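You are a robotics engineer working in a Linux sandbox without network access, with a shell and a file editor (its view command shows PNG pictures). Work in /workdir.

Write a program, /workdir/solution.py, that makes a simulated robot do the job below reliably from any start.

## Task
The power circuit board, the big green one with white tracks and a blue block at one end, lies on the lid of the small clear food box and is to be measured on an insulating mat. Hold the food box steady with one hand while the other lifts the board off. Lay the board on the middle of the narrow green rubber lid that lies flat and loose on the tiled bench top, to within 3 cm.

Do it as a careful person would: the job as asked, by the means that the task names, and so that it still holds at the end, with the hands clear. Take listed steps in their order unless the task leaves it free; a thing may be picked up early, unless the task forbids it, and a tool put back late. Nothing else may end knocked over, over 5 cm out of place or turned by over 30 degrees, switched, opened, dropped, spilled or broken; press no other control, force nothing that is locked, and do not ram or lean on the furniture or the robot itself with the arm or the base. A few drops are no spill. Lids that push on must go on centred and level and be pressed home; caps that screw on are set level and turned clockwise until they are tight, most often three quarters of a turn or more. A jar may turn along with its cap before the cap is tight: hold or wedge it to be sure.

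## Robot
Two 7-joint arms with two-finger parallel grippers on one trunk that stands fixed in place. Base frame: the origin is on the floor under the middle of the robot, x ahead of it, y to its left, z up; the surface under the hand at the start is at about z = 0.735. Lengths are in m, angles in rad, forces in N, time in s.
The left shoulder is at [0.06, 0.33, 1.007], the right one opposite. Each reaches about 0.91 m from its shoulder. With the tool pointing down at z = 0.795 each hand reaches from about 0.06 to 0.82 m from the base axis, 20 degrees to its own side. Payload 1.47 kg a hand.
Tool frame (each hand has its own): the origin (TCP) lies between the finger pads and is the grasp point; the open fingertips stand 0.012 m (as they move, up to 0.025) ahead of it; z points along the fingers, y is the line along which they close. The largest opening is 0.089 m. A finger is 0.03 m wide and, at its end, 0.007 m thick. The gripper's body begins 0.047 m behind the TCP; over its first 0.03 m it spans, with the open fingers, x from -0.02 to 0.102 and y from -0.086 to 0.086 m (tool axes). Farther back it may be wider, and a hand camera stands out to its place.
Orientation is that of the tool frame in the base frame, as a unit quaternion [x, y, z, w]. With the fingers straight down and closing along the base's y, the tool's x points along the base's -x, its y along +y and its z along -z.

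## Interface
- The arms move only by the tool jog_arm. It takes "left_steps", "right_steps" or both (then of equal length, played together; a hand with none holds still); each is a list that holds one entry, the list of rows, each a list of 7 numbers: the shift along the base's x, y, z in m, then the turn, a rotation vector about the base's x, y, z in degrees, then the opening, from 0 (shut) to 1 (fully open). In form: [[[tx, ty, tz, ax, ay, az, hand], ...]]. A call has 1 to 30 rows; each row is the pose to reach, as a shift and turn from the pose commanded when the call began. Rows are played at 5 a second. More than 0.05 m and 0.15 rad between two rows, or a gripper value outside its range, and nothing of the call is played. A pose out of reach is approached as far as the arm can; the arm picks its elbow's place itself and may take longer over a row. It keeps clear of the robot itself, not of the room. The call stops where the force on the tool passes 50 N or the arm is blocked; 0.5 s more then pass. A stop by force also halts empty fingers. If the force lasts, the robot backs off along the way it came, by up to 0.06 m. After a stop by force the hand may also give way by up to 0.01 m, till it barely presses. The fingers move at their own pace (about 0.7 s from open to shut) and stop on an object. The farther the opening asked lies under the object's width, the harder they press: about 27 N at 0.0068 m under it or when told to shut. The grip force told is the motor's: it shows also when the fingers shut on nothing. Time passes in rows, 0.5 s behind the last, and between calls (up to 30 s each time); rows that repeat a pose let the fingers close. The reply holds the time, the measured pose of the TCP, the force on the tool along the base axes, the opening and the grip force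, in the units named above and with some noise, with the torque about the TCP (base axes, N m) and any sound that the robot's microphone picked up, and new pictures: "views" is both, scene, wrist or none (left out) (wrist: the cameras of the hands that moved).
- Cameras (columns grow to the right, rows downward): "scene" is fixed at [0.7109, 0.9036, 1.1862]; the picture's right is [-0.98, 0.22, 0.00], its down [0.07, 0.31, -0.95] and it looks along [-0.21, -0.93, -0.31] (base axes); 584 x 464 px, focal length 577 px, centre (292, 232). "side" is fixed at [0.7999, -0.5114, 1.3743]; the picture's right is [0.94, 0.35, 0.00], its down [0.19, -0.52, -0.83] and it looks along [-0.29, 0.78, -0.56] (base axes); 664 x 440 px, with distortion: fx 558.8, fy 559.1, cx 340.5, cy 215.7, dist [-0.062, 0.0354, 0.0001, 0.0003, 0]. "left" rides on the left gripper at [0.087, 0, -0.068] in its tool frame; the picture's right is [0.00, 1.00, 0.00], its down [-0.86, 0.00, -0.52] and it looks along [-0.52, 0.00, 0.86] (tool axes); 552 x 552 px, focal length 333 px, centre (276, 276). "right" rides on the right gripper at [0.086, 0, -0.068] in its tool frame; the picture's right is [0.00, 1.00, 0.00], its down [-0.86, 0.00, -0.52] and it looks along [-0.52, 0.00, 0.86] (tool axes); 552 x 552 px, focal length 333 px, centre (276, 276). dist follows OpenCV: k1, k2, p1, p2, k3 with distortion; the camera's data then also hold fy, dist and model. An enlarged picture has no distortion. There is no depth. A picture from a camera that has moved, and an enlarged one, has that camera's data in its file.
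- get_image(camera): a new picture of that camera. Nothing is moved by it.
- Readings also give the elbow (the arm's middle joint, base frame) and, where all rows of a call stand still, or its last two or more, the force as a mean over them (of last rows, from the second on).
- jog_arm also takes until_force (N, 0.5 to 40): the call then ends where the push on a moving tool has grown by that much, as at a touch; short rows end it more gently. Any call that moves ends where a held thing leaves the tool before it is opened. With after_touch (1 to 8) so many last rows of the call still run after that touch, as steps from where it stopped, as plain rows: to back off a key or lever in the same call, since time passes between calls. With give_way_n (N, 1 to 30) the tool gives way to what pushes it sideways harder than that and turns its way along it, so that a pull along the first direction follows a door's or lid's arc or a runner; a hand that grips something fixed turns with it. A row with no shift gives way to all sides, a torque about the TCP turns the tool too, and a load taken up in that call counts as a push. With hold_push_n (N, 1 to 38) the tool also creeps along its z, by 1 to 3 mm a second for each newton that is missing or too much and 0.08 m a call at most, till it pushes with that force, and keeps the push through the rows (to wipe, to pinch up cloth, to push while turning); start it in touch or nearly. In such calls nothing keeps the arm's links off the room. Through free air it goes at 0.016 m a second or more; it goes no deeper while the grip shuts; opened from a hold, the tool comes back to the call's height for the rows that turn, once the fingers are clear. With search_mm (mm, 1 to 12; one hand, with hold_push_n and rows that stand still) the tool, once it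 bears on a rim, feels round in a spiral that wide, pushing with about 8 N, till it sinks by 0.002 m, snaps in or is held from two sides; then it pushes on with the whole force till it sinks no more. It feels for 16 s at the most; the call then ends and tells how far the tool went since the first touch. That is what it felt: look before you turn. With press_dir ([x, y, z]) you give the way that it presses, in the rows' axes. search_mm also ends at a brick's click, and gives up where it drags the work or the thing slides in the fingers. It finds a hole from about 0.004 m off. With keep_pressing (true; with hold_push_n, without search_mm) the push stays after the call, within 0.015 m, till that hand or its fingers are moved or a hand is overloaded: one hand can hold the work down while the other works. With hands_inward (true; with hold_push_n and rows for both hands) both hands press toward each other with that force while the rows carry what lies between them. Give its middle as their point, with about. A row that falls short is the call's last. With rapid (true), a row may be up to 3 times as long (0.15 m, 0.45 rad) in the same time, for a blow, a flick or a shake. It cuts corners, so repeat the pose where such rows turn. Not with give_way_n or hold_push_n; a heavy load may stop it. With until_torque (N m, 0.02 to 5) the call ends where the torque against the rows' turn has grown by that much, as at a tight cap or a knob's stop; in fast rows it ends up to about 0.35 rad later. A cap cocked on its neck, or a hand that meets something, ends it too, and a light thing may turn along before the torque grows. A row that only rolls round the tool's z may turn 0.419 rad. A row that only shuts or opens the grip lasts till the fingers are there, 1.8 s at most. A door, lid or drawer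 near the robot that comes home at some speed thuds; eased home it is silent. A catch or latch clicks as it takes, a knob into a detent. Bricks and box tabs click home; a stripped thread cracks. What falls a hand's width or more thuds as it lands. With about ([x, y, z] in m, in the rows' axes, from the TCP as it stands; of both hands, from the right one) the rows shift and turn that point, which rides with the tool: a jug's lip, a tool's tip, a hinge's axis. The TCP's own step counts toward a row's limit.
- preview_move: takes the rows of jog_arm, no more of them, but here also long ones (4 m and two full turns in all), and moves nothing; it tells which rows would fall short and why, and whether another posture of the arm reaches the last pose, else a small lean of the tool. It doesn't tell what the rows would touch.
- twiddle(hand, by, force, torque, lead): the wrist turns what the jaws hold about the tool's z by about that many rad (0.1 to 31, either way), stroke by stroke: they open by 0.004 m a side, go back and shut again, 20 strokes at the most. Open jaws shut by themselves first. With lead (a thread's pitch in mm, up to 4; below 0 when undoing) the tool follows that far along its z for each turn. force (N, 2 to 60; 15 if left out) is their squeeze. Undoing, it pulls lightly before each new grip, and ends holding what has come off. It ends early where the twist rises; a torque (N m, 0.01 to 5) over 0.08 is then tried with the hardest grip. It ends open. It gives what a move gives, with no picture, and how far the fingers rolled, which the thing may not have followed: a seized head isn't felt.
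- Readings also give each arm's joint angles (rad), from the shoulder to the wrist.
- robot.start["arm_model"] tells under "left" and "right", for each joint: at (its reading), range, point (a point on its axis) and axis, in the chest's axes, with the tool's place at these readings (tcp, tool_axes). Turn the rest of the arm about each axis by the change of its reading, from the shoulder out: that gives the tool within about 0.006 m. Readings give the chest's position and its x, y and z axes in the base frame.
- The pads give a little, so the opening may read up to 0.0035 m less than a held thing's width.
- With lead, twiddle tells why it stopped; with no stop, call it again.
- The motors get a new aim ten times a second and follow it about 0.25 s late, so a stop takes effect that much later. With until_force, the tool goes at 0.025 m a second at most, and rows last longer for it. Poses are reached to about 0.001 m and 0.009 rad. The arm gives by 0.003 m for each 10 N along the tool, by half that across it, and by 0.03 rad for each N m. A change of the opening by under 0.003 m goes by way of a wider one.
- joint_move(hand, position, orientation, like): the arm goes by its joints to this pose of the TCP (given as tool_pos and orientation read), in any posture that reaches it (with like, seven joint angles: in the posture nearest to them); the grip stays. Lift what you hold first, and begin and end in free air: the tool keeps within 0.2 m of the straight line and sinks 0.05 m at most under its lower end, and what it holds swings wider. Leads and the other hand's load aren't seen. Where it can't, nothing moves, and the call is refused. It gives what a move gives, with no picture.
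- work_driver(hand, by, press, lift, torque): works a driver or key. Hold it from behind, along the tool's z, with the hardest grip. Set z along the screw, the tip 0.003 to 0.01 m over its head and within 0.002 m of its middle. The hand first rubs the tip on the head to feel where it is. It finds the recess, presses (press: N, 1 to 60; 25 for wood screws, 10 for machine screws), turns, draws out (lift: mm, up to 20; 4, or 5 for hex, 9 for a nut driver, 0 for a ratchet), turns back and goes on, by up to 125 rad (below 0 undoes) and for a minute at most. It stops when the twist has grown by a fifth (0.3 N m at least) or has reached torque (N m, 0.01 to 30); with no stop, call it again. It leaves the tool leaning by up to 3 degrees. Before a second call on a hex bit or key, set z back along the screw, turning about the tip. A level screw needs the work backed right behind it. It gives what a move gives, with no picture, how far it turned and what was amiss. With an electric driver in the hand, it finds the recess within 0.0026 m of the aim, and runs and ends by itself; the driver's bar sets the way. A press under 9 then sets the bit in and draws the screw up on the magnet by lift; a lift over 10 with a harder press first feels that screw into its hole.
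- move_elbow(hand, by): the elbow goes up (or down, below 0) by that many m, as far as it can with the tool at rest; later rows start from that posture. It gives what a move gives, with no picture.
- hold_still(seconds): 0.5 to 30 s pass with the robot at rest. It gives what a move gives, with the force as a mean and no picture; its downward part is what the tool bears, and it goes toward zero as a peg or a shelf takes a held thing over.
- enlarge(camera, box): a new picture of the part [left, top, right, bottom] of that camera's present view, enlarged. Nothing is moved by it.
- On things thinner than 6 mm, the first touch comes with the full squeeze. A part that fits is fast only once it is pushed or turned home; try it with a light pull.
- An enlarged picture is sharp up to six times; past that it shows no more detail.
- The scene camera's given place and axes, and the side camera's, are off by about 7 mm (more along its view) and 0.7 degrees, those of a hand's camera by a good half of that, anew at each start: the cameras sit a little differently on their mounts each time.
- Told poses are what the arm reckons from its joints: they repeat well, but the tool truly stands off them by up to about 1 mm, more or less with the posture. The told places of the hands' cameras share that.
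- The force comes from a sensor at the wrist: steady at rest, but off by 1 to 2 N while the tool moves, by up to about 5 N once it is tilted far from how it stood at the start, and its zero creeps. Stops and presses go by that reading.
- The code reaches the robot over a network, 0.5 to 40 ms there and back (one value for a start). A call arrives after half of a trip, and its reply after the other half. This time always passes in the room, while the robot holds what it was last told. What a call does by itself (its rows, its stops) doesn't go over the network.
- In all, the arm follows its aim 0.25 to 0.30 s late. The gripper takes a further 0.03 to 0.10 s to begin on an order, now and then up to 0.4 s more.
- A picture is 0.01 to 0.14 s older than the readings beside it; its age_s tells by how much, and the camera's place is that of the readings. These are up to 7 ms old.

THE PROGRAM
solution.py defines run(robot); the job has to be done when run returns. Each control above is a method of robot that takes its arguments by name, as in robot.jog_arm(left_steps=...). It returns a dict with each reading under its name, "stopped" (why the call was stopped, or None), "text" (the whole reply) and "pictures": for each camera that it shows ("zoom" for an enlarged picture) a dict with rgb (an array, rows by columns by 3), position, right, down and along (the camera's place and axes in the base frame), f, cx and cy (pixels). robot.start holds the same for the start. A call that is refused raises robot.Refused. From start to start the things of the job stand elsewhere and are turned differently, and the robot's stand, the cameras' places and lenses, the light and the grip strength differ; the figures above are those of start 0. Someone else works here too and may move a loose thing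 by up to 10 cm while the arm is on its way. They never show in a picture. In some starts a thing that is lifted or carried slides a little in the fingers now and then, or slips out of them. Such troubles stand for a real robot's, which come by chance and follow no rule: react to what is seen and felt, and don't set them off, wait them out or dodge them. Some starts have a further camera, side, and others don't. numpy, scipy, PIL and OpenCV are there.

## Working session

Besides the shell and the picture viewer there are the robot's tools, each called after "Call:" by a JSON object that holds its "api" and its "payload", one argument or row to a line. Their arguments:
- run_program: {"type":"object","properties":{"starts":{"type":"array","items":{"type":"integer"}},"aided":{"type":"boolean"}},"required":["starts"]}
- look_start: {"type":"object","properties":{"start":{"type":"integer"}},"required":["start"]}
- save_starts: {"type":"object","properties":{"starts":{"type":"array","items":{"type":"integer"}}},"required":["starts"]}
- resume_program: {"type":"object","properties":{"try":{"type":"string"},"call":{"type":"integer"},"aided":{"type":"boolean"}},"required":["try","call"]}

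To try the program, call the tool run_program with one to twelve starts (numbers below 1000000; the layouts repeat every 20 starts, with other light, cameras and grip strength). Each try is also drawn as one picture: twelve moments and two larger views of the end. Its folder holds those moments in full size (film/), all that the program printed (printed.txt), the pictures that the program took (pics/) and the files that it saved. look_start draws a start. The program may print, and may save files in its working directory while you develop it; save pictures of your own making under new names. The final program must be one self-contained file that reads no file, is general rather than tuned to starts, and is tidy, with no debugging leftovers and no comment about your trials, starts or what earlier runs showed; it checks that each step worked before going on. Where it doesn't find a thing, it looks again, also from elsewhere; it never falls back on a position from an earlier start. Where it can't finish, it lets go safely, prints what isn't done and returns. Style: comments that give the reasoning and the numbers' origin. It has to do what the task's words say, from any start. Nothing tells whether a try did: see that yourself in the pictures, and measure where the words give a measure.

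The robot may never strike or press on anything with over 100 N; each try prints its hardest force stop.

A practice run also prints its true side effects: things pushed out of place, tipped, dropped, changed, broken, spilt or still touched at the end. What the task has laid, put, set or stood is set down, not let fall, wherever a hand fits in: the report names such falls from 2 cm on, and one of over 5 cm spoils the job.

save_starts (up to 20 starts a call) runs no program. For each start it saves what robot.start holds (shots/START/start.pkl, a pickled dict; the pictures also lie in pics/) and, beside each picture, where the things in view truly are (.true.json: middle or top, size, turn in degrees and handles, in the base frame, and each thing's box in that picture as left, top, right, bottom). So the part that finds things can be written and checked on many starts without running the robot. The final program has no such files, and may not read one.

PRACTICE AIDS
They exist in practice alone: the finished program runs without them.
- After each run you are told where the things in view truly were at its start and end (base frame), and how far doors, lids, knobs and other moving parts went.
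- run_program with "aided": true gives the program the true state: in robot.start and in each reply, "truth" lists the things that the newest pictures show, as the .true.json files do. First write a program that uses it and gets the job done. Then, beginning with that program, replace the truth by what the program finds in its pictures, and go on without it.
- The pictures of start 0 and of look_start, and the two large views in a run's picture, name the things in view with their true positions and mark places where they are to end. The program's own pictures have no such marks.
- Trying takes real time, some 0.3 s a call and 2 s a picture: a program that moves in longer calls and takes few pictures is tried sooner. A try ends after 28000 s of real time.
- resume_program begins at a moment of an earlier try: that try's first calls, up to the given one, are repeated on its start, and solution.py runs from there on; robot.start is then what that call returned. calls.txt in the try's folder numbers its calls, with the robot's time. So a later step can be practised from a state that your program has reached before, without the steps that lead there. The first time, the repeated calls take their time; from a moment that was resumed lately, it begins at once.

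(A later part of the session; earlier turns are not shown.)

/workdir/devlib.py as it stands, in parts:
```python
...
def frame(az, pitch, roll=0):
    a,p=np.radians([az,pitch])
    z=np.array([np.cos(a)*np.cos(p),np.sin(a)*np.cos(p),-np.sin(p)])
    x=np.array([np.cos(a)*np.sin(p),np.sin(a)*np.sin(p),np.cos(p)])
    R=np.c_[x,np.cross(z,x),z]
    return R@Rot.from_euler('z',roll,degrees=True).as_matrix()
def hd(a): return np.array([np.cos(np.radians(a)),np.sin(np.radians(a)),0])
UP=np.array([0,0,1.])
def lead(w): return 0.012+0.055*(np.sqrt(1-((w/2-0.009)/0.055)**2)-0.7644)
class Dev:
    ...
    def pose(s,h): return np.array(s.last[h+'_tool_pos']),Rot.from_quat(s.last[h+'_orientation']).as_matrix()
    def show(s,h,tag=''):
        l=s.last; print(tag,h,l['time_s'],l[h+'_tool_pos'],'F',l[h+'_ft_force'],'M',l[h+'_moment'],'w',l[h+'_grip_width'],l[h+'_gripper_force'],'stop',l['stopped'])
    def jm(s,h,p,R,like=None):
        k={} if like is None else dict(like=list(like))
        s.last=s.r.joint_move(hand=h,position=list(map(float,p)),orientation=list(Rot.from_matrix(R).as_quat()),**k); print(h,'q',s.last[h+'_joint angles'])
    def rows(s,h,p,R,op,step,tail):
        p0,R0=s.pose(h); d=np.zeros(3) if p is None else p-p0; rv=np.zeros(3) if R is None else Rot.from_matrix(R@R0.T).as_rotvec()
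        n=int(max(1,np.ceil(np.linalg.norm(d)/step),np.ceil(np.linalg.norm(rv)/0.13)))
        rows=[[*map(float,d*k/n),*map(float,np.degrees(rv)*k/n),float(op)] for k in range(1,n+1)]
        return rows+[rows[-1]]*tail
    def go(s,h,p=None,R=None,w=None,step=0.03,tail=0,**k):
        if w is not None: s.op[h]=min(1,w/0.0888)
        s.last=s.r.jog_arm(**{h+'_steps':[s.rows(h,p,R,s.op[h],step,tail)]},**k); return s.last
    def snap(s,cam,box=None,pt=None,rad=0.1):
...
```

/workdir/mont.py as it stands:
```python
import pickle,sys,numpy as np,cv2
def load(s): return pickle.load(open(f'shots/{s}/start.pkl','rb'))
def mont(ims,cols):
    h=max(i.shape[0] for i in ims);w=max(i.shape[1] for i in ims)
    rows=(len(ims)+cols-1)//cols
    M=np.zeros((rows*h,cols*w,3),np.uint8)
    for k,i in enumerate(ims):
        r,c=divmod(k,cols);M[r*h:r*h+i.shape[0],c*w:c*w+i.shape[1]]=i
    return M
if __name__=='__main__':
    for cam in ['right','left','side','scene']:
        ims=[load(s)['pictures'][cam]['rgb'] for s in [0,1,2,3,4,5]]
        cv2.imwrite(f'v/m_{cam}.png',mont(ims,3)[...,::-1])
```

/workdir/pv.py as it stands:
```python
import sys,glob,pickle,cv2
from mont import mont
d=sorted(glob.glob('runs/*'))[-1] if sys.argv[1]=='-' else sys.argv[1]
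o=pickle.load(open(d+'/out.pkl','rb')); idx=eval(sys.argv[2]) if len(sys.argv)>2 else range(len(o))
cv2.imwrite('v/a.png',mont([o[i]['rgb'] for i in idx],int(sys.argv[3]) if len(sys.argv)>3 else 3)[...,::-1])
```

View /workdir/v/a.png

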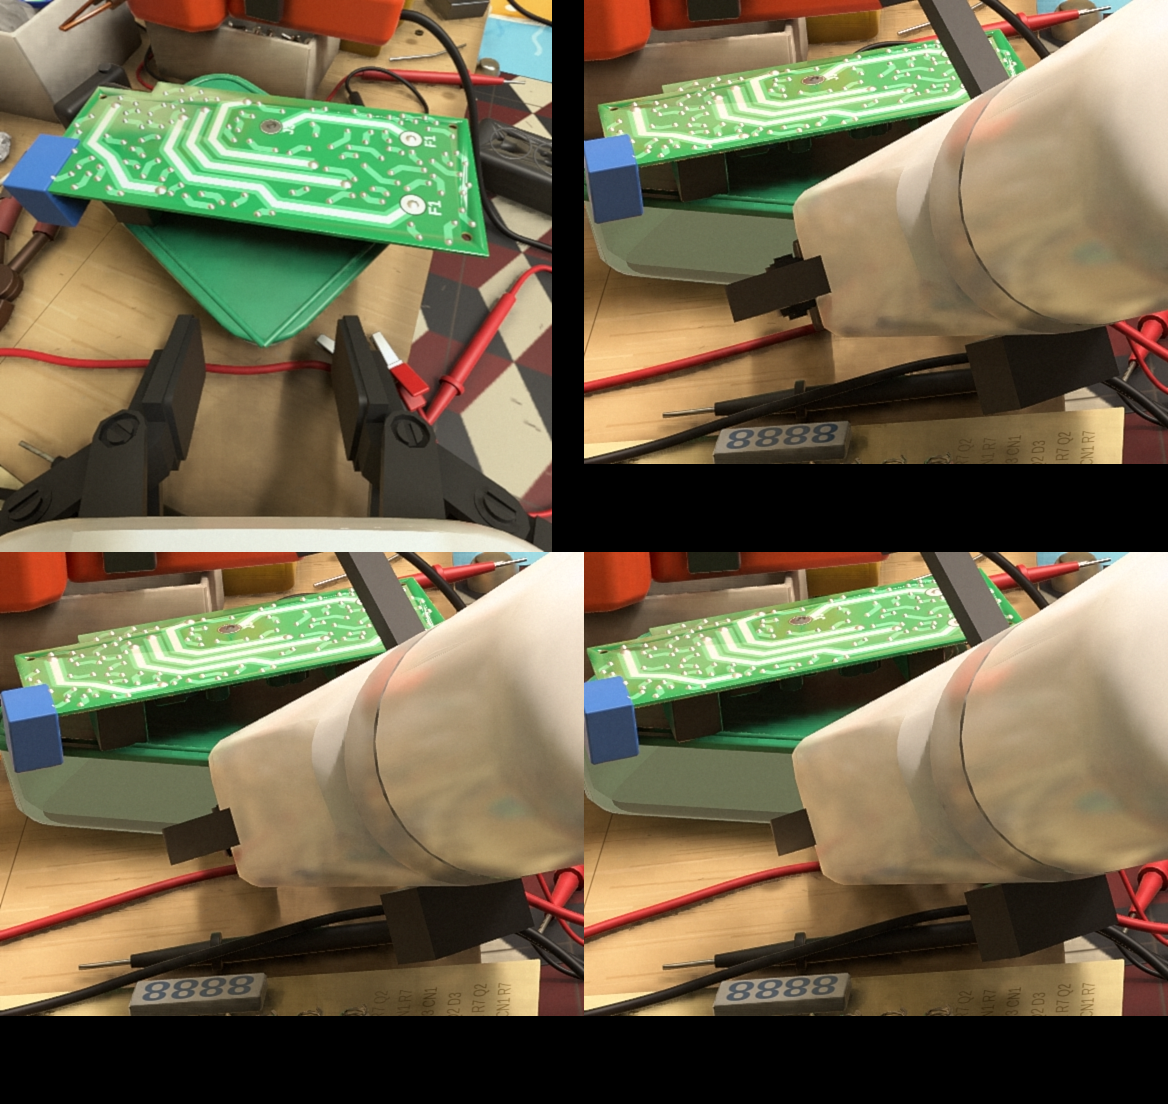

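```bash
cd /workdir; cat > e2.py <<'E'
def run(robot):
    D=Dev(robot); b=D.T['small food box']; c=np.array(b['centre']); c[2]=0
    a=b['yaw']+90
    sharp=c-0.063*hd(a)+0.045*hd(a+90); n=hd(a-45)
    for roll in (-90,90):
        R=frame(a-45,38,roll)
        if R[0,0]>0: break
    upv=R[:,1]*np.sign(R[2,1]); print(roll,R)
    def tcp(s,z,w): return sharp+n*s+UP*z-R[:,2]*lead(w)-upv*w/2
    w=0.026
    D.go('left',w=w)
    D.jm('left',tcp(-0.03,0.89,w),R)
    D.go('left',tcp(0.0,0.826,w)); D.snap('left')
    D.go('left',tcp(0.02,0.824,w),step=0.005); D.snap('left')
    D.last=robot.hold_still(seconds=0.5); D.show('left','free')
    D.go('left',tcp(0.02,0.812,w),step=0.002,until_force=3); D.show('left','touch'); D.snap('left')
    D.last=robot.hold_still(seconds=0.5); D.show('left','rest')
    for ww in [0.023,0.020,0.017,0.014]:
        D.go('left',w=ww,tail=3); D.show('left',ww); D.snap('left')
    D.last=robot.hold_still(seconds=10); D.show('left','rest');D.snap('left')
    D.go('left',w=0.03,tail=2); D.go('left',tcp(-0.03,0.86,w)); D.snap('left')
E
cat devlib.py e2.py > solution.py
```

```text
(no output)
```

Call:
{"api": "run_program", "payload": {
  "starts": [0],
  "aided": true
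}}

```text
start 0: the program ran to its end; ended at 36 s after 23 calls; force stops 0; side effects: none; picture: runs/004_start0/film.png
truly, at the start (base frame, m): small food box middle [0.805, 0.106, 0.797], turned -112.0 degrees; power circuit board middle [0.794, 0.111, 0.829], turned -77.0 degrees; spare green lid middle [0.387, 0.146, 0.737], turned -89.0 degrees; soldering gun plug middle [0.518, -0.025, 0.773], turned -99.0 degrees; power strip switch middle [0.55, -0.03, 0.765], turned to 12.0 degrees (shut -12.0, open 12.0); black clip lead middle [0.669, 0.192, 0.752]; long nose pliers middle [0.779, 0.369, 0.785], turned -98.0 degrees; soldering gun cord middle [0.579, -0.021, 0.758]; red clip lead middle [0.667, 0.178, 0.75]; long nose pliers handle middle [0.765, 0.39, 0.785], turned to 0.0 degrees (shut 0.0, open 32.0); black multimeter lead middle [0.753, 0.256, 0.776]; key scrap board middle [0.625, 0.555, 0.746], turned -80.0 degrees; red clip jaw middle [0.719, 0.163, 0.787], turned to -0.0 degrees (shut 0.0, open 28.0); crocodile clip middle [0.72, 0.162, 0.782], turned -40.0 degrees; solder spool middle [0.786, 0.326, 0.79], turned -70.0 degrees; black clip jaw middle [0.734, 0.178, 0.787], turned to -0.0 degrees (shut 0.0, open 28.0)
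truly, at the end (base frame, m): small food box middle [0.808, 0.102, 0.797], turned -112.0 degrees; power circuit board middle [0.797, 0.107, 0.829], turned -77.0 degrees; spare green lid middle [0.387, 0.146, 0.737], turned -89.0 degrees; black multimeter probe middle [0.779, 0.228, 0.784], turned 1.0 degrees; black clip jaw middle [0.734, 0.178, 0.787], turned to -0.0 degrees (shut 0.0, open 28.0); crocodile clip middle [0.735, 0.178, 0.782], turned 10.0 degrees; black multimeter lead middle [0.753, 0.256, 0.776]; red clip jaw middle [0.719, 0.163, 0.787], turned to -0.0 degrees (shut 0.0, open 28.0); red multimeter lead middle [0.759, 0.183, 0.774]; crocodile clip middle [0.72, 0.162, 0.782], turned -40.0 degrees; display circuit board middle [0.798, 0.265, 0.785], turned -95.0 degrees; black clip lead middle [0.669, 0.192, 0.752]; solder spool middle [0.786, 0.326, 0.79], turned -70.0 degrees; red clip lead middle [0.667, 0.178, 0.75]; food box lid middle [0.808, 0.102, 0.816], turned -112.0 degrees; long nose pliers middle [0.779, 0.369, 0.785], turned -98.0 degrees
truly, parts that move: power strip switch turns from -12 (shut) to 12 (open) degrees: 12 at the start, 12 to 12 on the way, 12 at the end; long nose pliers handle turns from 0 (shut) to 32 (open) degrees: 0 at the start, 0 to 0 on the way, 0 at the end; red clip jaw turns from 0 (shut) to 28 (open) degrees: -0 at the start, -0 to -0 on the way, -0 at the end; black clip jaw turns from 0 (shut) to 28 (open) degrees: -0 at the start, -0 to -0 on the way, -0 at the end; combination pliers handle turns from 0 (shut) to 32 (open) degrees: -0 at the start, -0 to -0 on the way, -0 at the end
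02729112e-16  7.88010754e-01 -6.15661475e-01]]
left q [-0.094, 0.67, 0.052, 1.524, 1.101, 0.939, -0.346]
     small food box [0.805, 0.106, 0.797] -112.0 0;     power circuit board [0.794, 0.111, 0.829] -77.0 0;     food box lid [0.805, 0.106, 0.816] -112.0 0;
     small food box [0.806, 0.104, 0.797] -112.0 0;     power circuit board [0.795, 0.11, 0.829] -77.0 0;     food box lid [0.806, 0.104, 0.816] -112.0 0;
free left 8.5 [0.7601, 0.1787, 0.8291] F [0.2, 0.5, -0.1] M [0.0, 0.01, 0.01] w 0.0255 0.1 stop None
touch left 10.3 [0.7608, 0.1788, 0.8235] F [0.6, -0.2, 0.8] M [-0.03, 0.0, -0.04] w 0.0261 0.7 stop stopped in row 7 (left hand): the force on the tool changed by as much as was asked; the commanded pose now lies on the row's line, as far along as the tool got
     small food box [0.806, 0.104, 0.797] -112.0 0;     power circuit board [0.795, 0.109, 0.829] -77.0 0;     food box lid [0.806, 0.104, 0.816] -112.0 0;
rest left 11.3 [0.7608, 0.1788, 0.8235] F [0.4, -0.3, 0.9] M [0.0, -0.01, 0.0] w 0.0261 0.2 stop None
0.023 left 12.7 [0.7607, 0.1784, 0.824] F [0.5, -0.4, 1.4] M [-0.08, -0.01, -0.05] w 0.024 2.9 stop None
     small food box [0.806, 0.104, 0.797] -112.0 0;     power circuit board [0.795, 0.109, 0.829] -77.0 0;     food box lid [0.806, 0.104, 0.816] -112.0 0;
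0.02 left 14.1 [0.7607, 0.1787, 0.8241] F [-0.4, -0.2, 2.3] M [-0.07, -0.05, -0.02] w 0.0237 8.1 stop None
     small food box [0.807, 0.104, 0.797] -112.0 0;     power circuit board [0.795, 0.109, 0.829] -77.0 0;     food box lid [0.807, 0.104, 0.816] -112.0 0;
0.017 left 20.2 [0.7611, 0.1793, 0.8248] F [0.1, 0.0, 3.0] M [-0.04, 0.0, -0.05] w 0.0216 11.2 stop None
     small food box [0.807, 0.103, 0.797] -112.0 0;     power circuit board [0.796, 0.109, 0.829] -77.0 0;     food box lid [0.807, 0.103, 0.816] -112.0 0;
0.014 left 22.0 [0.7617, 0.1797, 0.8264] F [-0.4, 0.9, 4.7] M [-0.01, -0.05, 0.01] w 0.0177 8.4 stop None
     small food box [0.808, 0.102, 0.797] -112.0 0;     power circuit board [0.797, 0.107, 0.829] -77.0 0;     food box lid [0.808, 0.102, 0.816] -112.0 0;
rest left 32.5 [0.7614, 0.1794, 0.8264] F [0.4, 0.2, 4.3] M [-0.09, -0.05, -0.01] w 0.0177 7.6 stop None
     small food box [0.808, 0.102, 0.797] -112.0 0;     power circuit board [0.797, 0.107, 0.829] -77.0 0;     food box lid [0.808, 0.102, 0.816] -112.0 0;
     small food box [0.808, 0.102, 0.797] -112.0 0;     power circuit board [0.797, 0.107, 0.829] -77.0 0;     food box lid [0.808, 0.102, 0.816] -112.0 0;
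```

```bash
cd /workdir; python3 pv.py - "[0,1,2,3,5,7]" 3
```

```text
(no output)
```

View /workdir/v/a.png

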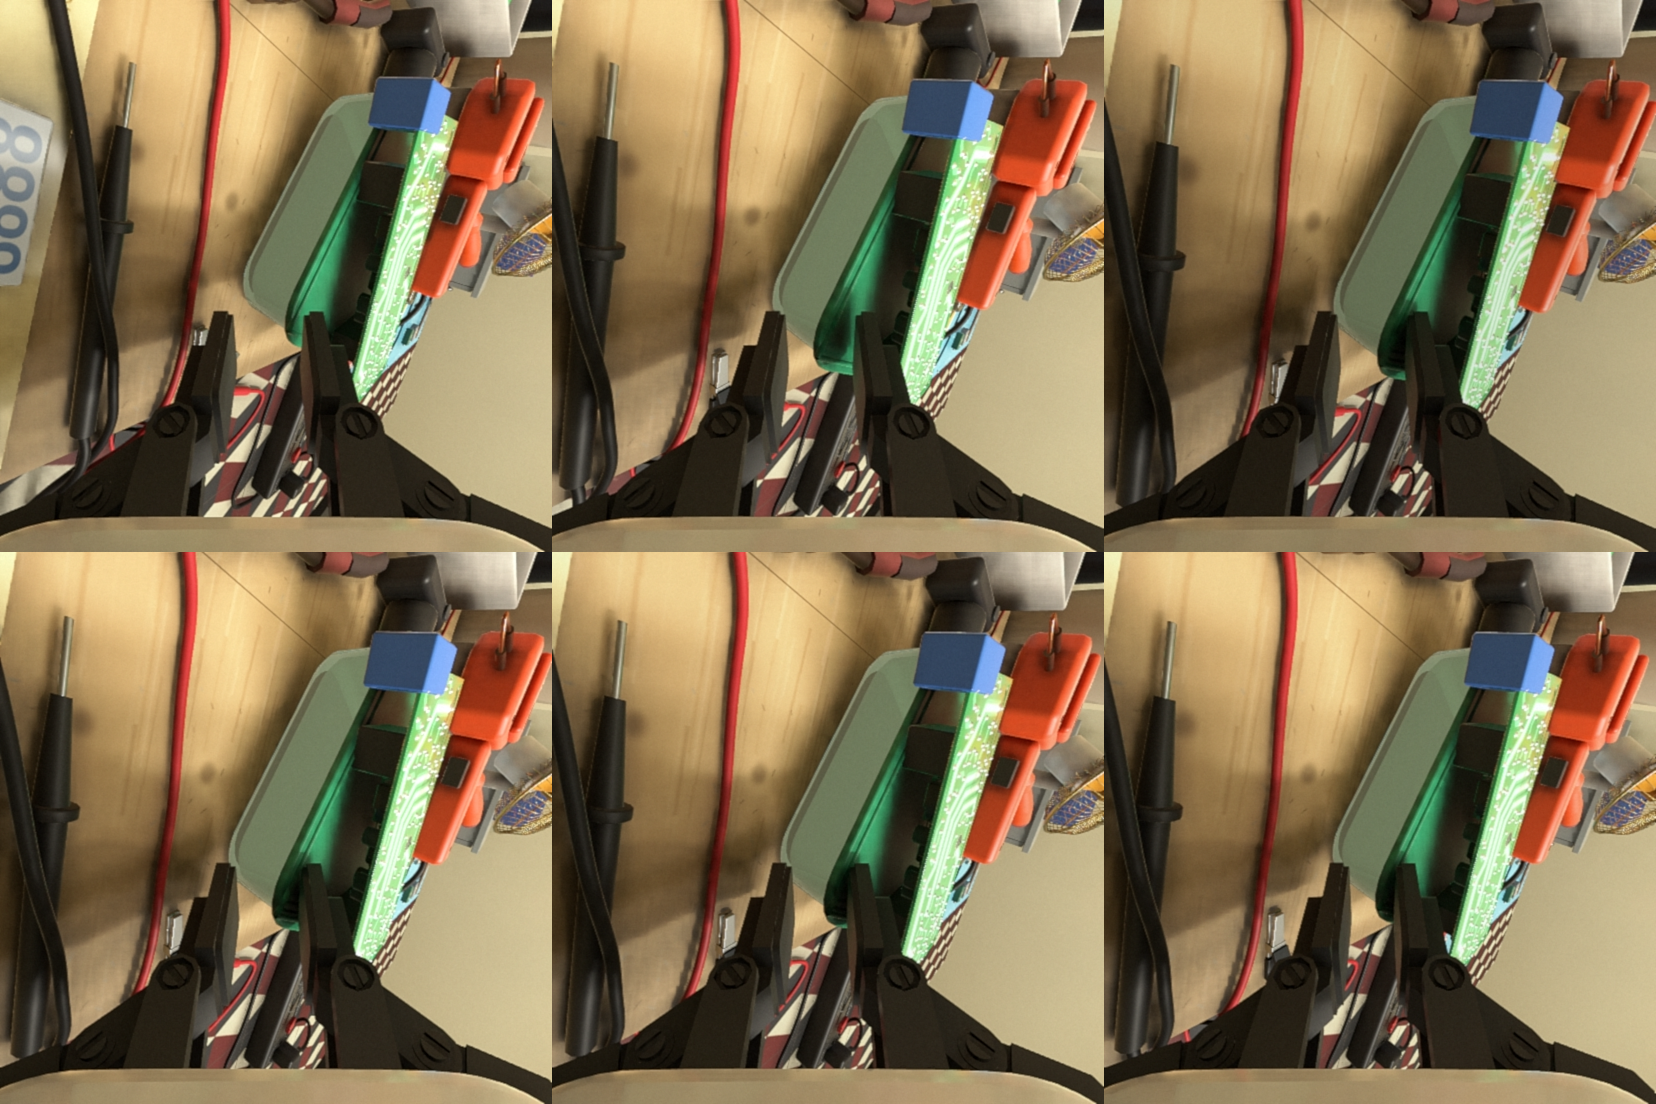

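```bash
cd /workdir; cat > e3.py <<'E'
def run(robot):
    D=Dev(robot); b=D.T['small food box']; c=np.array(b['centre']); c[2]=0
    a=b['yaw']+90
    sharp=c-0.063*hd(a)+0.045*hd(a+90); n=hd(a-45)
    R=frame(a-45,38,-90)
    upv=R[:,1]*np.sign(R[2,1])
    def tcp(s,z,w): return sharp+n*s+UP*z-R[:,2]*lead(w)-upv*w/2+0.003*hd(a+45)
    B=D.T['power circuit board']; ab=B['yaw']+90; e=np.array(B['centre'])-0.078*hd(ab); e[2]=0
    G=frame(ab,45)
    def gt(u,z): return e+u*hd(ab)+UP*z+0.015*G[:,0]-lead(0.065)*G[:,2]
    g=gt(0.022,0.824)
    D.jm('right',g-0.05*G[:,2]+UP*0.03,G); D.snap('right')
    w=0.03
    D.go('left',w=w)
    D.jm('left',tcp(-0.03,0.89,w),R)
    D.go('left',tcp(0.0,0.826,w))
    D.go('left',tcp(0.0175,0.824,w),step=0.005)
    D.go('left',tcp(0.0175,0.812,w),step=0.002,until_force=3); D.show('left','touch')
    D.go('left',tail=7,hold_push_n=6,press_dir=[0,0,-1],keep_pressing=True); D.show('left','push'); D.snap('left')
    for ww in [0.026,0.022]:
        D.go('left',w=ww,tail=3); D.show('left',ww); D.snap('left')
    D.go('left',tail=7,hold_push_n=6,press_dir=[0,0,-1],keep_pressing=True); D.show('left','push'); print(D.last['text'][:300]); D.snap('left')
    D.snap('right')
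    for u in [0.015,0.022,0.03,0.04]:
        print(u,robot.preview_move(right_steps=[D.rows('right',gt(u,0.824),G,0.93,0.02,0)])['text'][:400])
    D.go('right',g-0.02*G[:,2],w=0.083); D.show('right')
    D.go('right',g,step=0.005,tail=2); D.show('right'); D.snap('right'); D.snap('side',pt=g,rad=0.15); print(g)
    D.go('right',w=0.0,tail=3); D.show('right'); D.show('left'); D.snap('right')
    D.go('right',g+UP*0.03,step=0.005,tail=3); D.show('right'); D.show('left'); D.snap('right'); D.snap('left');D.snap('side',pt=g,rad=0.15)
    D.go('right',g+UP*0.06-0.1*hd(ab),step=0.02,tail=3); D.show('right'); D.show('left'); D.snap('left')
    D.go('left',w=0.034,tail=2); D.go('left',D.pose('left')[0]+UP*0.004-n*0.003); D.go('left',tcp(-0.03,0.86,w)); D.snap('left')
E
cat devlib.py e3.py > solution.py
```

```text
(no output)
```

Call:
{"api": "run_program", "payload": {
  "starts": [0],
  "aided": true
}}

```text
start 0: the program ran to its end; ended at 33 s after 36 calls; force stops 0; side effects: power board is still touched; picture: runs/005_start0/film.png
truly, at the start (base frame, m): small food box middle [0.805, 0.106, 0.797], turned -112.0 degrees; power circuit board middle [0.794, 0.111, 0.829], turned -77.0 degrees; spare green lid middle [0.387, 0.146, 0.737], turned -89.0 degrees; soldering gun plug middle [0.518, -0.025, 0.773], turned -99.0 degrees; power strip switch middle [0.55, -0.03, 0.765], turned to 12.0 degrees (shut -12.0, open 12.0); black clip lead middle [0.669, 0.192, 0.752]; long nose pliers middle [0.779, 0.369, 0.785], turned -98.0 degrees; soldering gun cord middle [0.579, -0.021, 0.758]; red clip lead middle [0.667, 0.178, 0.75]; long nose pliers handle middle [0.765, 0.39, 0.785], turned to 0.0 degrees (shut 0.0, open 32.0);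 black multimeter lead middle [0.753, 0.256, 0.776]; key scrap board middle [0.625, 0.555, 0.746], turned -80.0 degrees; red clip jaw middle [0.719, 0.163, 0.787], turned to -0.0 degrees (shut 0.0, open 28.0); crocodile clip middle [0.72, 0.162, 0.782], turned -40.0 degrees; solder spool middle [0.786, 0.326, 0.79], turned -70.0 degrees; black clip jaw middle [0.734, 0.178, 0.787], turned to -0.0 degrees (shut 0.0, open 28.0)
truly, at the end (base frame, m): small food box middle [0.804, 0.106, 0.797], turned -112.0 degrees; power circuit board middle [0.697, 0.089, 0.889], turned -77.0 degrees; spare green lid middle [0.387, 0.146, 0.737], turned -89.0 degrees; black multimeter probe middle [0.779, 0.228, 0.784], turned 1.0 degrees; black clip jaw middle [0.734, 0.178, 0.787], turned to -0.0 degrees (shut 0.0, open 28.0); black multimeter lead middle [0.753, 0.256, 0.776]; crocodile clip middle [0.735, 0.178, 0.782], turned 10.0 degrees; red multimeter lead middle [0.759, 0.183, 0.773]; red clip jaw middle [0.719, 0.163, 0.787], turned to -0.0 degrees (shut 0.0, open 28.0); crocodile clip middle [0.72, 0.162, 0.782], turned -40.0 degrees; display circuit board middle [0.798, 0.265, 0.785], turned -95.0 degrees; solder spool middle [0.786, 0.326, 0.79], turned -70.0 degrees; black clip lead middle [0.669, 0.192, 0.752]; food box lid middle [0.804, 0.106, 0.816], turned -112.0 degrees; red clip lead middle [0.667, 0.178, 0.75]; long nose pliers middle [0.779, 0.369, 0.785], turned -98.0 degrees
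truly, parts that move: power strip switch turns from -12 (shut) to 12 (open) degrees: 12 at the start, 12 to 12 on the way, 12 at the end; long nose pliers handle turns from 0 (shut) to 32 (open) degrees: 0 at the start, 0 to 0 on the way, 0 at the end; red clip jaw turns from 0 (shut) to 28 (open) degrees: -0 at the start, -0 to -0 on the way, -0 at the end; black clip jaw turns from 0 (shut) to 28 (open) degrees: -0 at the start, -0 to -0 on the way, -0 at the end; soldering gun trigger slides from 0 (shut) to 4 (open) mm: -0 at the start, -0 to -0 on the way, -0 at the end; combination pliers handle turns from 0 (shut) to 32 (open) degrees: -0 at the start, -0 to 0.6 on the way, 0.6 at the end
l food box [0.806, 0.106, 0.797] -112.0 0;     power circuit board [0.794, 0.111, 0.829] -77.0 0;     food box lid [0.806, 0.106, 0.816] -112.0 0;
     small food box [0.806, 0.106, 0.797] -112.0 0;     power circuit board [0.794, 0.111, 0.829] -77.0 0;     food box lid [0.806, 0.106, 0.816] -112.0 0;
0.015 every row is in reach
0.022 every row is in reach
0.03 every row is in reach
0.04 every row is in reach
 right 20.4 [0.7222, 0.0942, 0.8626] F [0.1, 0.4, 0.4] M [-0.03, 0.04, -0.03] w 0.0828 0.1 stop None
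 right 22.4 [0.7364, 0.098, 0.8484] F [0.1, 0.2, 0.0] M [0.0, 0.02, -0.02] w 0.0828 0.1 stop None
     small food box [0.805, 0.106, 0.797] -112.0 0;     power circuit board [0.794, 0.112, 0.829] -77.0 0;     food box lid [0.805, 0.106, 0.816] -112.0 0;
     small food box [0.805, 0.106, 0.797] -112.0 0;     power circuit board [0.794, 0.112, 0.829] -77.0 0;     food box lid [0.805, 0.106, 0.816] -112.0 0;
[0.73620756 0.09765756 0.84852582]
 right 24.2 [0.7361, 0.098, 0.8484] F [0.2, 0.3, 0.0] M [-0.02, 0.03, -0.01] w 0.0639 26.8 stop None
 left 24.2 [0.7626, 0.1819, 0.8227] F [1.0, -0.2, 6.0] M [-0.11, 0.01, -0.03] w 0.0255 7.8 stop None
     small food box [0.805, 0.106, 0.797] -112.0 0;     power circuit board [0.794, 0.112, 0.829] -77.0 0;     food box lid [0.805, 0.106, 0.816] -112.0 0;
 right 26.7 [0.7362, 0.0974, 0.8786] F [0.3, 0.1, -1.2] M [-0.02, 0.13, 0.0] w 0.0639 27.0 stop None
 left 26.7 [0.7624, 0.182, 0.8227] F [0.9, -0.1, 5.9] M [-0.13, 0.01, -0.06] w 0.0255 7.8 stop None
     small food box [0.805, 0.106, 0.797] -112.0 0;     power circuit board [0.794, 0.111, 0.859] -77.0 0;     food box lid [0.805, 0.106, 0.816] -112.0 0;
     small food box [0.805, 0.106, 0.797] -112.0 0;     power circuit board [0.794, 0.111, 0.859] -77.0 0;     food box lid [0.805, 0.106, 0.816] -112.0 0;
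     small food box [0.805, 0.106, 0.797] -112.0 0;     power circuit board [0.794, 0.111, 0.859] -77.0 0;     food box lid [0.805, 0.106, 0.816] -112.0 0;
 right 29.1 [0.6387, 0.0751, 0.9084] F [0.1, 0.1, -1.3] M [0.0, 0.09, -0.02] w 0.0639 26.3 stop None
 left 29.1 [0.7624, 0.182, 0.8228] F [0.7, -0.4, 5.8] M [-0.11, -0.01, -0.01] w 0.0255 7.2 stop None
     small food box [0.805, 0.106, 0.797] -112.0 0;     power circuit board [0.697, 0.089, 0.889] -77.0 0;     food box lid [0.805, 0.106, 0.816] -112.0 0;
     small food box [0.804, 0.106, 0.797] -112.0 0;     power circuit board [0.697, 0.089, 0.889] -77.0 0;     food box lid [0.804, 0.106, 0.816] -112.0 0;
```

```bash
cd /workdir; sed 's/food box lid.*//' runs/005_start0/printed.txt | cut -c1-260; python3 pv.py - "[5,6,7,9,10,11]" 3
```

```text
right q [1.325, 1.019, -0.963, 1.457, 0.93, 0.347, -0.059]
     small food box [0.805, 0.106, 0.797] -112.0 0;     power circuit board [0.794, 0.111, 0.829] -77.0 0;     
left q [-0.398, 0.73, 0.469, 1.534, 0.817, 0.789, -0.239]
touch left 12.0 [0.762, 0.1826, 0.8218] F [0.4, 0.3, 0.6] M [-0.04, 0.02, -0.04] w 0.0297 0.5 stop stopped in row 5 (left hand): the force on the tool changed by as much as was asked; the commanded pose now lies on the row's line, as far along as the tool got
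push left 14.1 [0.7626, 0.1825, 0.8207] F [-1.3, 0.7, 5.5] M [-0.19, -0.01, -0.12] w 0.0303 1.6 stop None
     small food box [0.806, 0.106, 0.797] -112.0 0;     power circuit board [0.794, 0.111, 0.829] -77.0 0;     
0.026 left 15.7 [0.7631, 0.1818, 0.8219] F [-1.3, -0.3, 6.7] M [-0.21, -0.06, -0.04] w 0.0276 3.0 stop None
     small food box [0.806, 0.106, 0.797] -112.0 0;     power circuit board [0.795, 0.111, 0.829] -77.0 0;     
0.022 left 17.3 [0.7631, 0.1814, 0.8227] F [0.9, -1.1, 6.6] M [-0.12, 0.01, -0.04] w 0.0261 7.9 stop None
     small food box [0.806, 0.106, 0.797] -112.0 0;     power circuit board [0.795, 0.111, 0.829] -77.0 0;     
push left 19.4 [0.7629, 0.1817, 0.8227] F [0.7, -1.1, 6.8] M [-0.1, -0.02, 0.0] w 0.0261 8.6 stop None
time_s: 19.4
left_tool_pos: [0.7629, 0.1817, 0.8227]
left_orientation: [0.879, 0.176, 0.091, 0.434]
left_ft_force: [0.7, -1.1, 6.8]
left_mean force: [0.95, -1.24, 6.26]
left_still pressing with: 6
left_moment: [-0.1, -0.02, 0.0]
left_grip_width: 0.0261
left_gripper_force: 8.6
left_joint angles: [-0.
     small food box [0.806, 0.106, 0.797] -112.0 0;     power circuit board [0.794, 0.111, 0.829] -77.0 0;     
     small food box [0.806, 0.106, 0.797] -112.0 0;     power circuit board [0.794, 0.111, 0.829] -77.0 0;     
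0.015 every row is in reach
0.022 every row is in reach
0.03 every row is in reach
0.04 every row is in reach
 right 20.4 [0.7222, 0.0942, 0.8626] F [0.1, 0.4, 0.4] M [-0.03, 0.04, -0.03] w 0.0828 0.1 stop None
 right 22.4 [0.7364, 0.098, 0.8484] F [0.1, 0.2, 0.0] M [0.0, 0.02, -0.02] w 0.0828 0.1 stop None
     small food box [0.805, 0.106, 0.797] -112.0 0;     power circuit board [0.794, 0.112, 0.829] -77.0 0;     
     small food box [0.805, 0.106, 0.797] -112.0 0;     power circuit board [0.794, 0.112, 0.829] -77.0 0;     
[0.73620756 0.09765756 0.84852582]
 right 24.2 [0.7361, 0.098, 0.8484] F [0.2, 0.3, 0.0] M [-0.02, 0.03, -0.01] w 0.0639 26.8 stop None
 left 24.2 [0.7626, 0.1819, 0.8227] F [1.0, -0.2, 6.0] M [-0.11, 0.01, -0.03] w 0.0255 7.8 stop None
     small food box [0.805, 0.106, 0.797] -112.0 0;     power circuit board [0.794, 0.112, 0.829] -77.0 0;     
 right 26.7 [0.7362, 0.0974, 0.8786] F [0.3, 0.1, -1.2] M [-0.02, 0.13, 0.0] w 0.0639 27.0 stop None
 left 26.7 [0.7624, 0.182, 0.8227] F [0.9, -0.1, 5.9] M [-0.13, 0.01, -0.06] w 0.0255 7.8 stop None
     small food box [0.805, 0.106, 0.797] -112.0 0;     power circuit board [0.794, 0.111, 0.859] -77.0 0;     
     small food box [0.805, 0.106, 0.797] -112.0 0;     power circuit board [0.794, 0.111, 0.859] -77.0 0;     
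     small food box [0.805, 0.106, 0.797] -112.0 0;     power circuit board [0.794, 0.111, 0.859] -77.0 0;     
 right 29.1 [0.6387, 0.0751, 0.9084] F [0.1, 0.1, -1.3] M [0.0, 0.09, -0.02] w 0.0639 26.3 stop None
 left 29.1 [0.7624, 0.182, 0.8228] F [0.7, -0.4, 5.8] M [-0.11, -0.01, -0.01] w 0.0255 7.2 stop None
     small food box [0.805, 0.106, 0.797] -112.0 0;     power circuit board [0.697, 0.089, 0.889] -77.0 0;     
     small food box [0.804, 0.106, 0.797] -112.0 0;     power circuit board [0.697, 0.089, 0.889] -77.0 0;     
```

View /workdir/v/a.png

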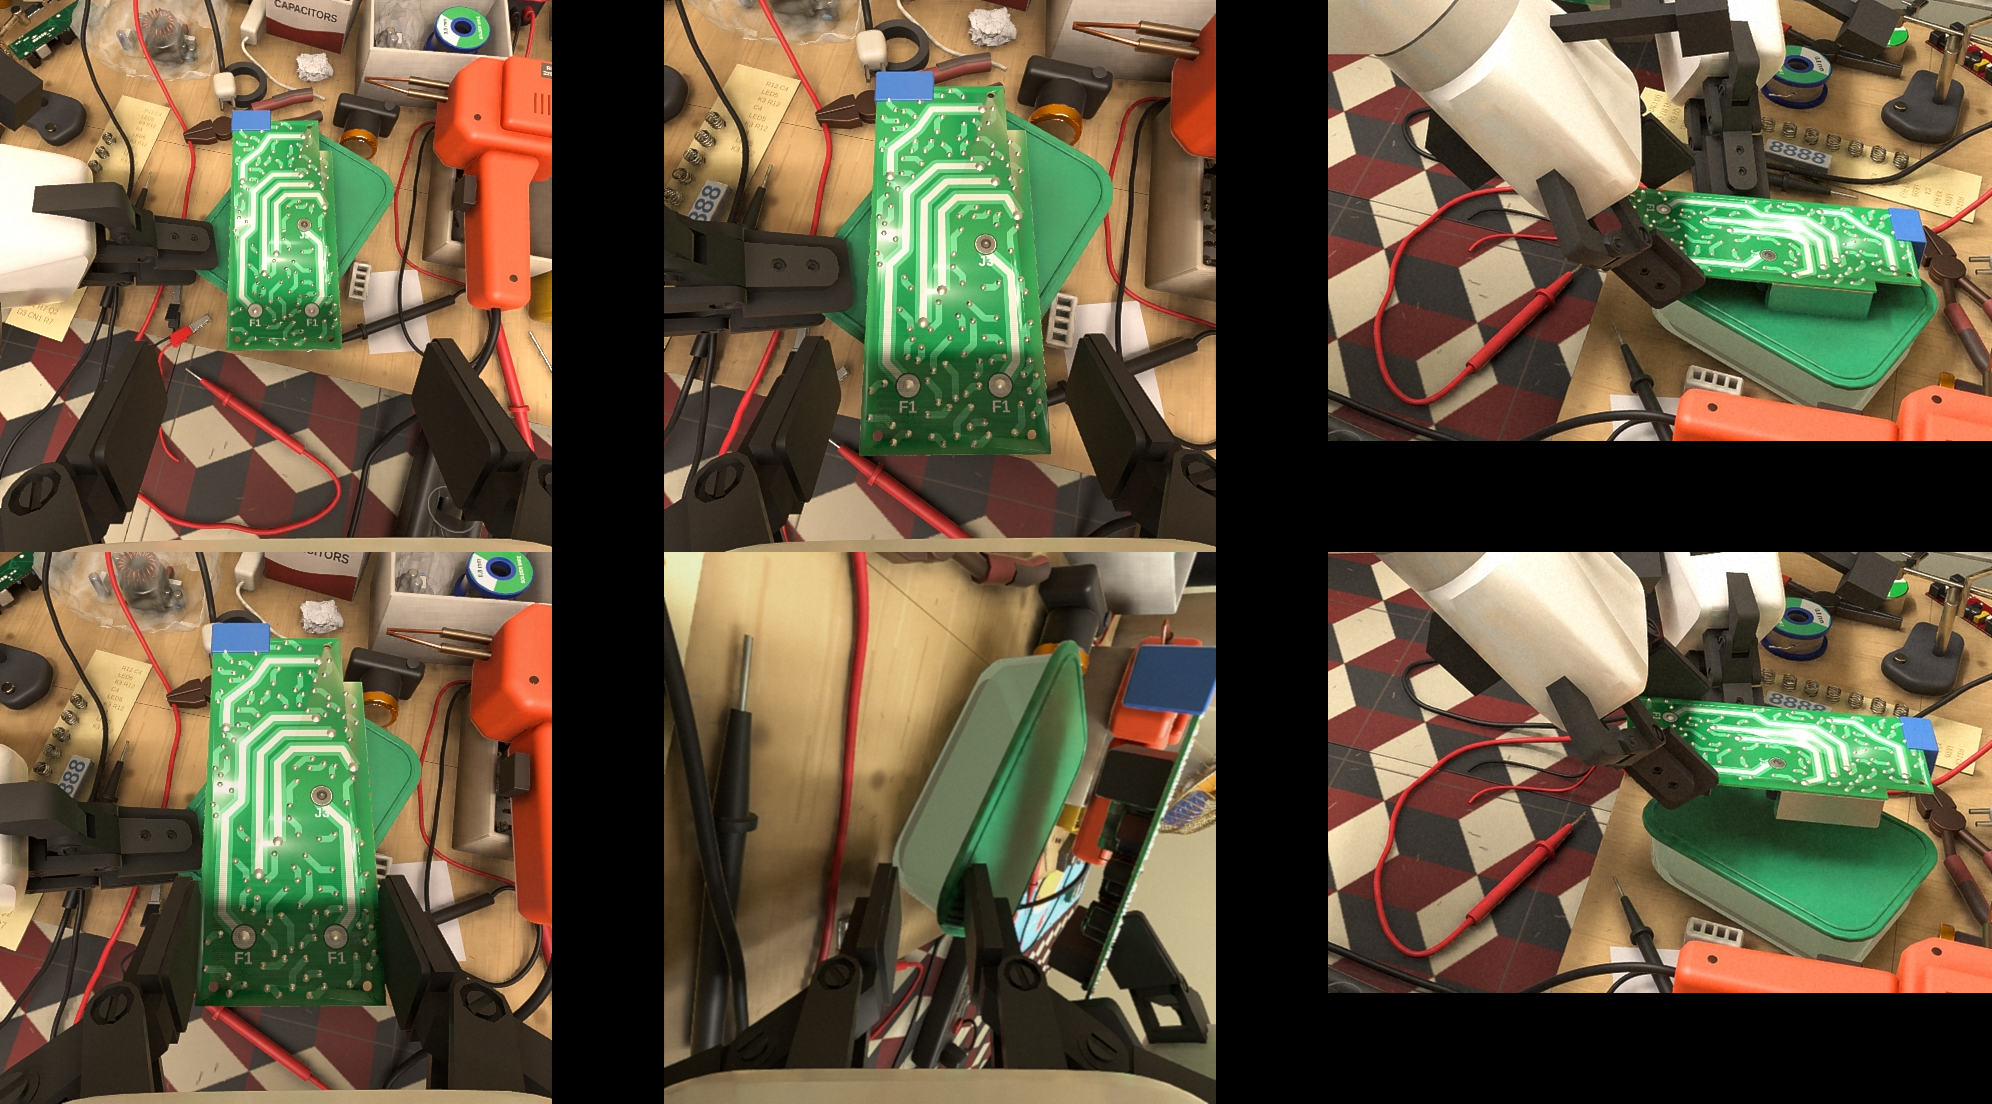

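```bash
cd /workdir; cat > e4.py <<'E'
def run(robot):
    D=Dev(robot)
    B=D.T['power circuit board']; ab=B['yaw']+90; c=np.array(B['centre'])
    G=frame(ab,58.8)
    def at(cam): return cam-G@np.array([0.086,0,-0.068])
    D.jm('right',at(c+UP*0.22),G)
    for d in [(0,0),(0,0.04),(0,-0.04),(-0.04,0)]:
        D.go('right',at(c+UP*0.2+d[0]*hd(ab)+d[1]*hd(ab+90)),tail=3)
        u=276+d[1]*333/0.19; v=276+d[0]*333/0.19
        D.snap('right',box=[int(u-150),int(v-150),int(u+150),int(v+150)])
    D.go('right',at(c+UP*0.2),tail=3)
    for v in (200,276,352): D.snap('right',box=[276-70,v-70,276+70,v+70])
    L=np.array(D.T['spare green lid']['centre'])
    D.go('right',at(L+UP*0.25),tail=3); D.snap('right',box=[126,126,426,426])
E
cat devlib.py e4.py > solution.py
```

```text
(no output)
```

Call:
{"api": "run_program", "payload": {
  "starts": [0],
  "aided": true
}}

```text
start 0: the program ran to its end; ended at 15 s after 15 calls; force stops 0; side effects: none; picture: runs/006_start0/film.png
truly, at the start (base frame, m): small food box middle [0.805, 0.106, 0.797], turned -112.0 degrees; power circuit board middle [0.794, 0.111, 0.829], turned -77.0 degrees; spare green lid middle [0.387, 0.146, 0.737], turned -89.0 degrees; soldering gun plug middle [0.518, -0.025, 0.773], turned -99.0 degrees; power strip switch middle [0.55, -0.03, 0.765], turned to 12.0 degrees (shut -12.0, open 12.0); black clip lead middle [0.669, 0.192, 0.752]; long nose pliers middle [0.779, 0.369, 0.785], turned -98.0 degrees; soldering gun cord middle [0.579, -0.021, 0.758]; red clip lead middle [0.667, 0.178, 0.75]; long nose pliers handle middle [0.765, 0.39, 0.785], turned to 0.0 degrees (shut 0.0, open 32.0); black multimeter lead middle [0.753, 0.256, 0.776]; key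 scrap board middle [0.625, 0.555, 0.746], turned -80.0 degrees; red clip jaw middle [0.719, 0.163, 0.787], turned to -0.0 degrees (shut 0.0, open 28.0); crocodile clip middle [0.72, 0.162, 0.782], turned -40.0 degrees; solder spool middle [0.786, 0.326, 0.79], turned -70.0 degrees; black clip jaw middle [0.734, 0.178, 0.787], turned to -0.0 degrees (shut 0.0, open 28.0)
truly, at the end (base frame, m): small food box middle [0.805, 0.106, 0.797], turned -112.0 degrees; power circuit board middle [0.794, 0.111, 0.829], turned -77.0 degrees; spare green lid middle [0.387, 0.146, 0.737], turned -89.0 degrees; soldering gun plug middle [0.518, -0.025, 0.773], turned -99.0 degrees; power strip switch middle [0.55, -0.03, 0.765], turned to 12.0 degrees (shut -12.0, open 12.0); soldering gun cord middle [0.579, -0.021, 0.758]; power strip middle [0.597, -0.037, 0.748], turned -99.0 degrees; red clip lead middle [0.667, 0.178, 0.75]; red multimeter probe middle [0.67, 0.115, 0.739], turned 70.0 degrees; black clip lead middle [0.669, 0.192, 0.752]; long nose pliers middle [0.779, 0.369, 0.785], turned -98.0 degrees; long nose pliers handle middle [0.765, 0.39, 0.785], turned to 0.0 degrees (shut 0.0, open 32.0); black multimeter lead middle [0.753, 0.256, 0.776]; key scrap board middle [0.625, 0.555, 0.746], turned -80.0 degrees; red clip jaw middle [0.719, 0.163, 0.787], turned to -0.0 degrees (shut 0.0, open 28.0); crocodile clip middle [0.72, 0.162, 0.782], turned -40.0 degrees
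truly, parts that move: power strip switch turns from -12 (shut) to 12 (open) degrees: 12 at the start, 12 to 12 on the way, 12 at the end; long nose pliers handle turns from 0 (shut) to 32 (open) degrees: 0 at the start, 0 to 0 on the way, 0 at the end; red clip jaw turns from 0 (shut) to 28 (open) degrees: -0 at the start, -0 to -0 on the way, -0 at the end; black clip jaw turns from 0 (shut) to 28 (open) degrees: -0 at the start, -0 to -0 on the way, -0 at the end; soldering gun trigger slides from 0 (shut) to 4 (open) mm: -0 at the start, -0 to -0 on the way, -0 at the end
right q [0.745, 1.114, -0.438, 0.637, 0.223, 0.922, 0.332]
     small food box [0.805, 0.106, 0.797] -112.0 0;     power circuit board [0.794, 0.111, 0.829] -77.0 0;     food box lid [0.805, 0.106, 0.816] -112.0 0;
     small food box [0.805, 0.106, 0.797] -112.0 0;     power circuit board [0.794, 0.111, 0.829] -77.0 0;     food box lid [0.805, 0.106, 0.816] -112.0 0;
     small food box [0.805, 0.106, 0.797] -112.0 0;     power circuit board [0.794, 0.111, 0.829] -77.0 0;     food box lid [0.805, 0.106, 0.816] -112.0 0;
     small food box [0.805, 0.106, 0.797] -112.0 0;     power circuit board [0.794, 0.111, 0.829] -77.0 0;     food box lid [0.805, 0.106, 0.816] -112.0 0;
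     small food box [0.805, 0.106, 0.797] -112.0 0;     power circuit board [0.794, 0.111, 0.829] -77.0 0;     food box lid [0.805, 0.106, 0.816] -112.0 0;
     small food box [0.805, 0.106, 0.797] -112.0 0;     power circuit board [0.794, 0.111, 0.829] -77.0 0;     food box lid [0.805, 0.106, 0.816] -112.0 0;
     small food box [0.805, 0.106, 0.797] -112.0 0;     power circuit board [0.794, 0.111, 0.829] -77.0 0;     food box lid [0.805, 0.106, 0.816] -112.0 0;
     small food box [0.805, 0.106, 0.797] -112.0 0;     power circuit board [0.794, 0.111, 0.829] -77.0 0;
```

```bash
cd /workdir; cat > t2.py <<'E'
import pickle,cv2,numpy as np
from scipy.optimize import least_squares
from mont import mont
o=pickle.load(open('runs/006_start0/out.pkl','rb'))
print({k:v for k,v in o[0].items() if k!='rgb'})
def ray(c,uv): 
    d=c['along']+np.outer((uv[:,0]-c['cx'])/c['f'],c['right'])+np.outer((uv[:,1]-c['cy'])/c['f'],c['down']); return d/np.linalg.norm(d,axis=1)[:,None]
s=cv2.SIFT_create(); F=[s.detectAndCompute(cv2.cvtColor(c['rgb'],cv2.COLOR_RGB2GRAY),None) for c in o[:4]]
for i,j in [(1,2),(0,3),(0,1)]:
    m=[a for a,b in cv2.BFMatcher().knnMatch(F[i][1],F[j][1],k=2) if a.distance<0.7*b.distance]
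    A=ray(o[i],np.array([F[i][0][a.queryIdx].pt for a in m]));B=ray(o[j],np.array([F[j][0][a.trainIdx].pt for a in m]))
    P=[]
    for a,b in zip(A,B):
        t=np.linalg.lstsq(np.c_[a,-b],o[j]['position']-o[i]['position'],rcond=None)[0]; P.append(o[i]['position']+a*t[0])
    P=np.array(P); k=(abs(P[:,2]-0.837)<0.008)&(np.hypot(P[:,0]-.794,P[:,1]-.111)<.07)
    Q=P[k]; co=least_squares(lambda x:x[0]+x[1]*(Q[:,0]-.794)+x[2]*(Q[:,1]-.111)-Q[:,2],[.83,0,0],loss='soft_l1',f_scale=3e-4).x
    print(k.sum(),co)
cv2.imwrite('v/a.png',mont([o[i]['rgb'] for i in [0,1,7]],3)[...,::-1])
E
python3 t2.py
```

```text
{'position': array([0.7934, 0.1114, 1.0295]), 'right': array([ 2.233e-01, -9.747e-01, -4.000e-04]), 'down': array([-9.747e-01, -2.233e-01, -4.000e-04]), 'along': array([ 3.e-04,  5.e-04, -1.e+00]), 'f': 612.3, 'cx': 276.0, 'cy': 276.0, 'age_s': 0.024}
92 [ 0.83496254 -0.0056621  -0.00140045]
102 [ 0.83458118 -0.02282645  0.0056702 ]
144 [ 0.83474066 -0.00838683  0.00273188]
```

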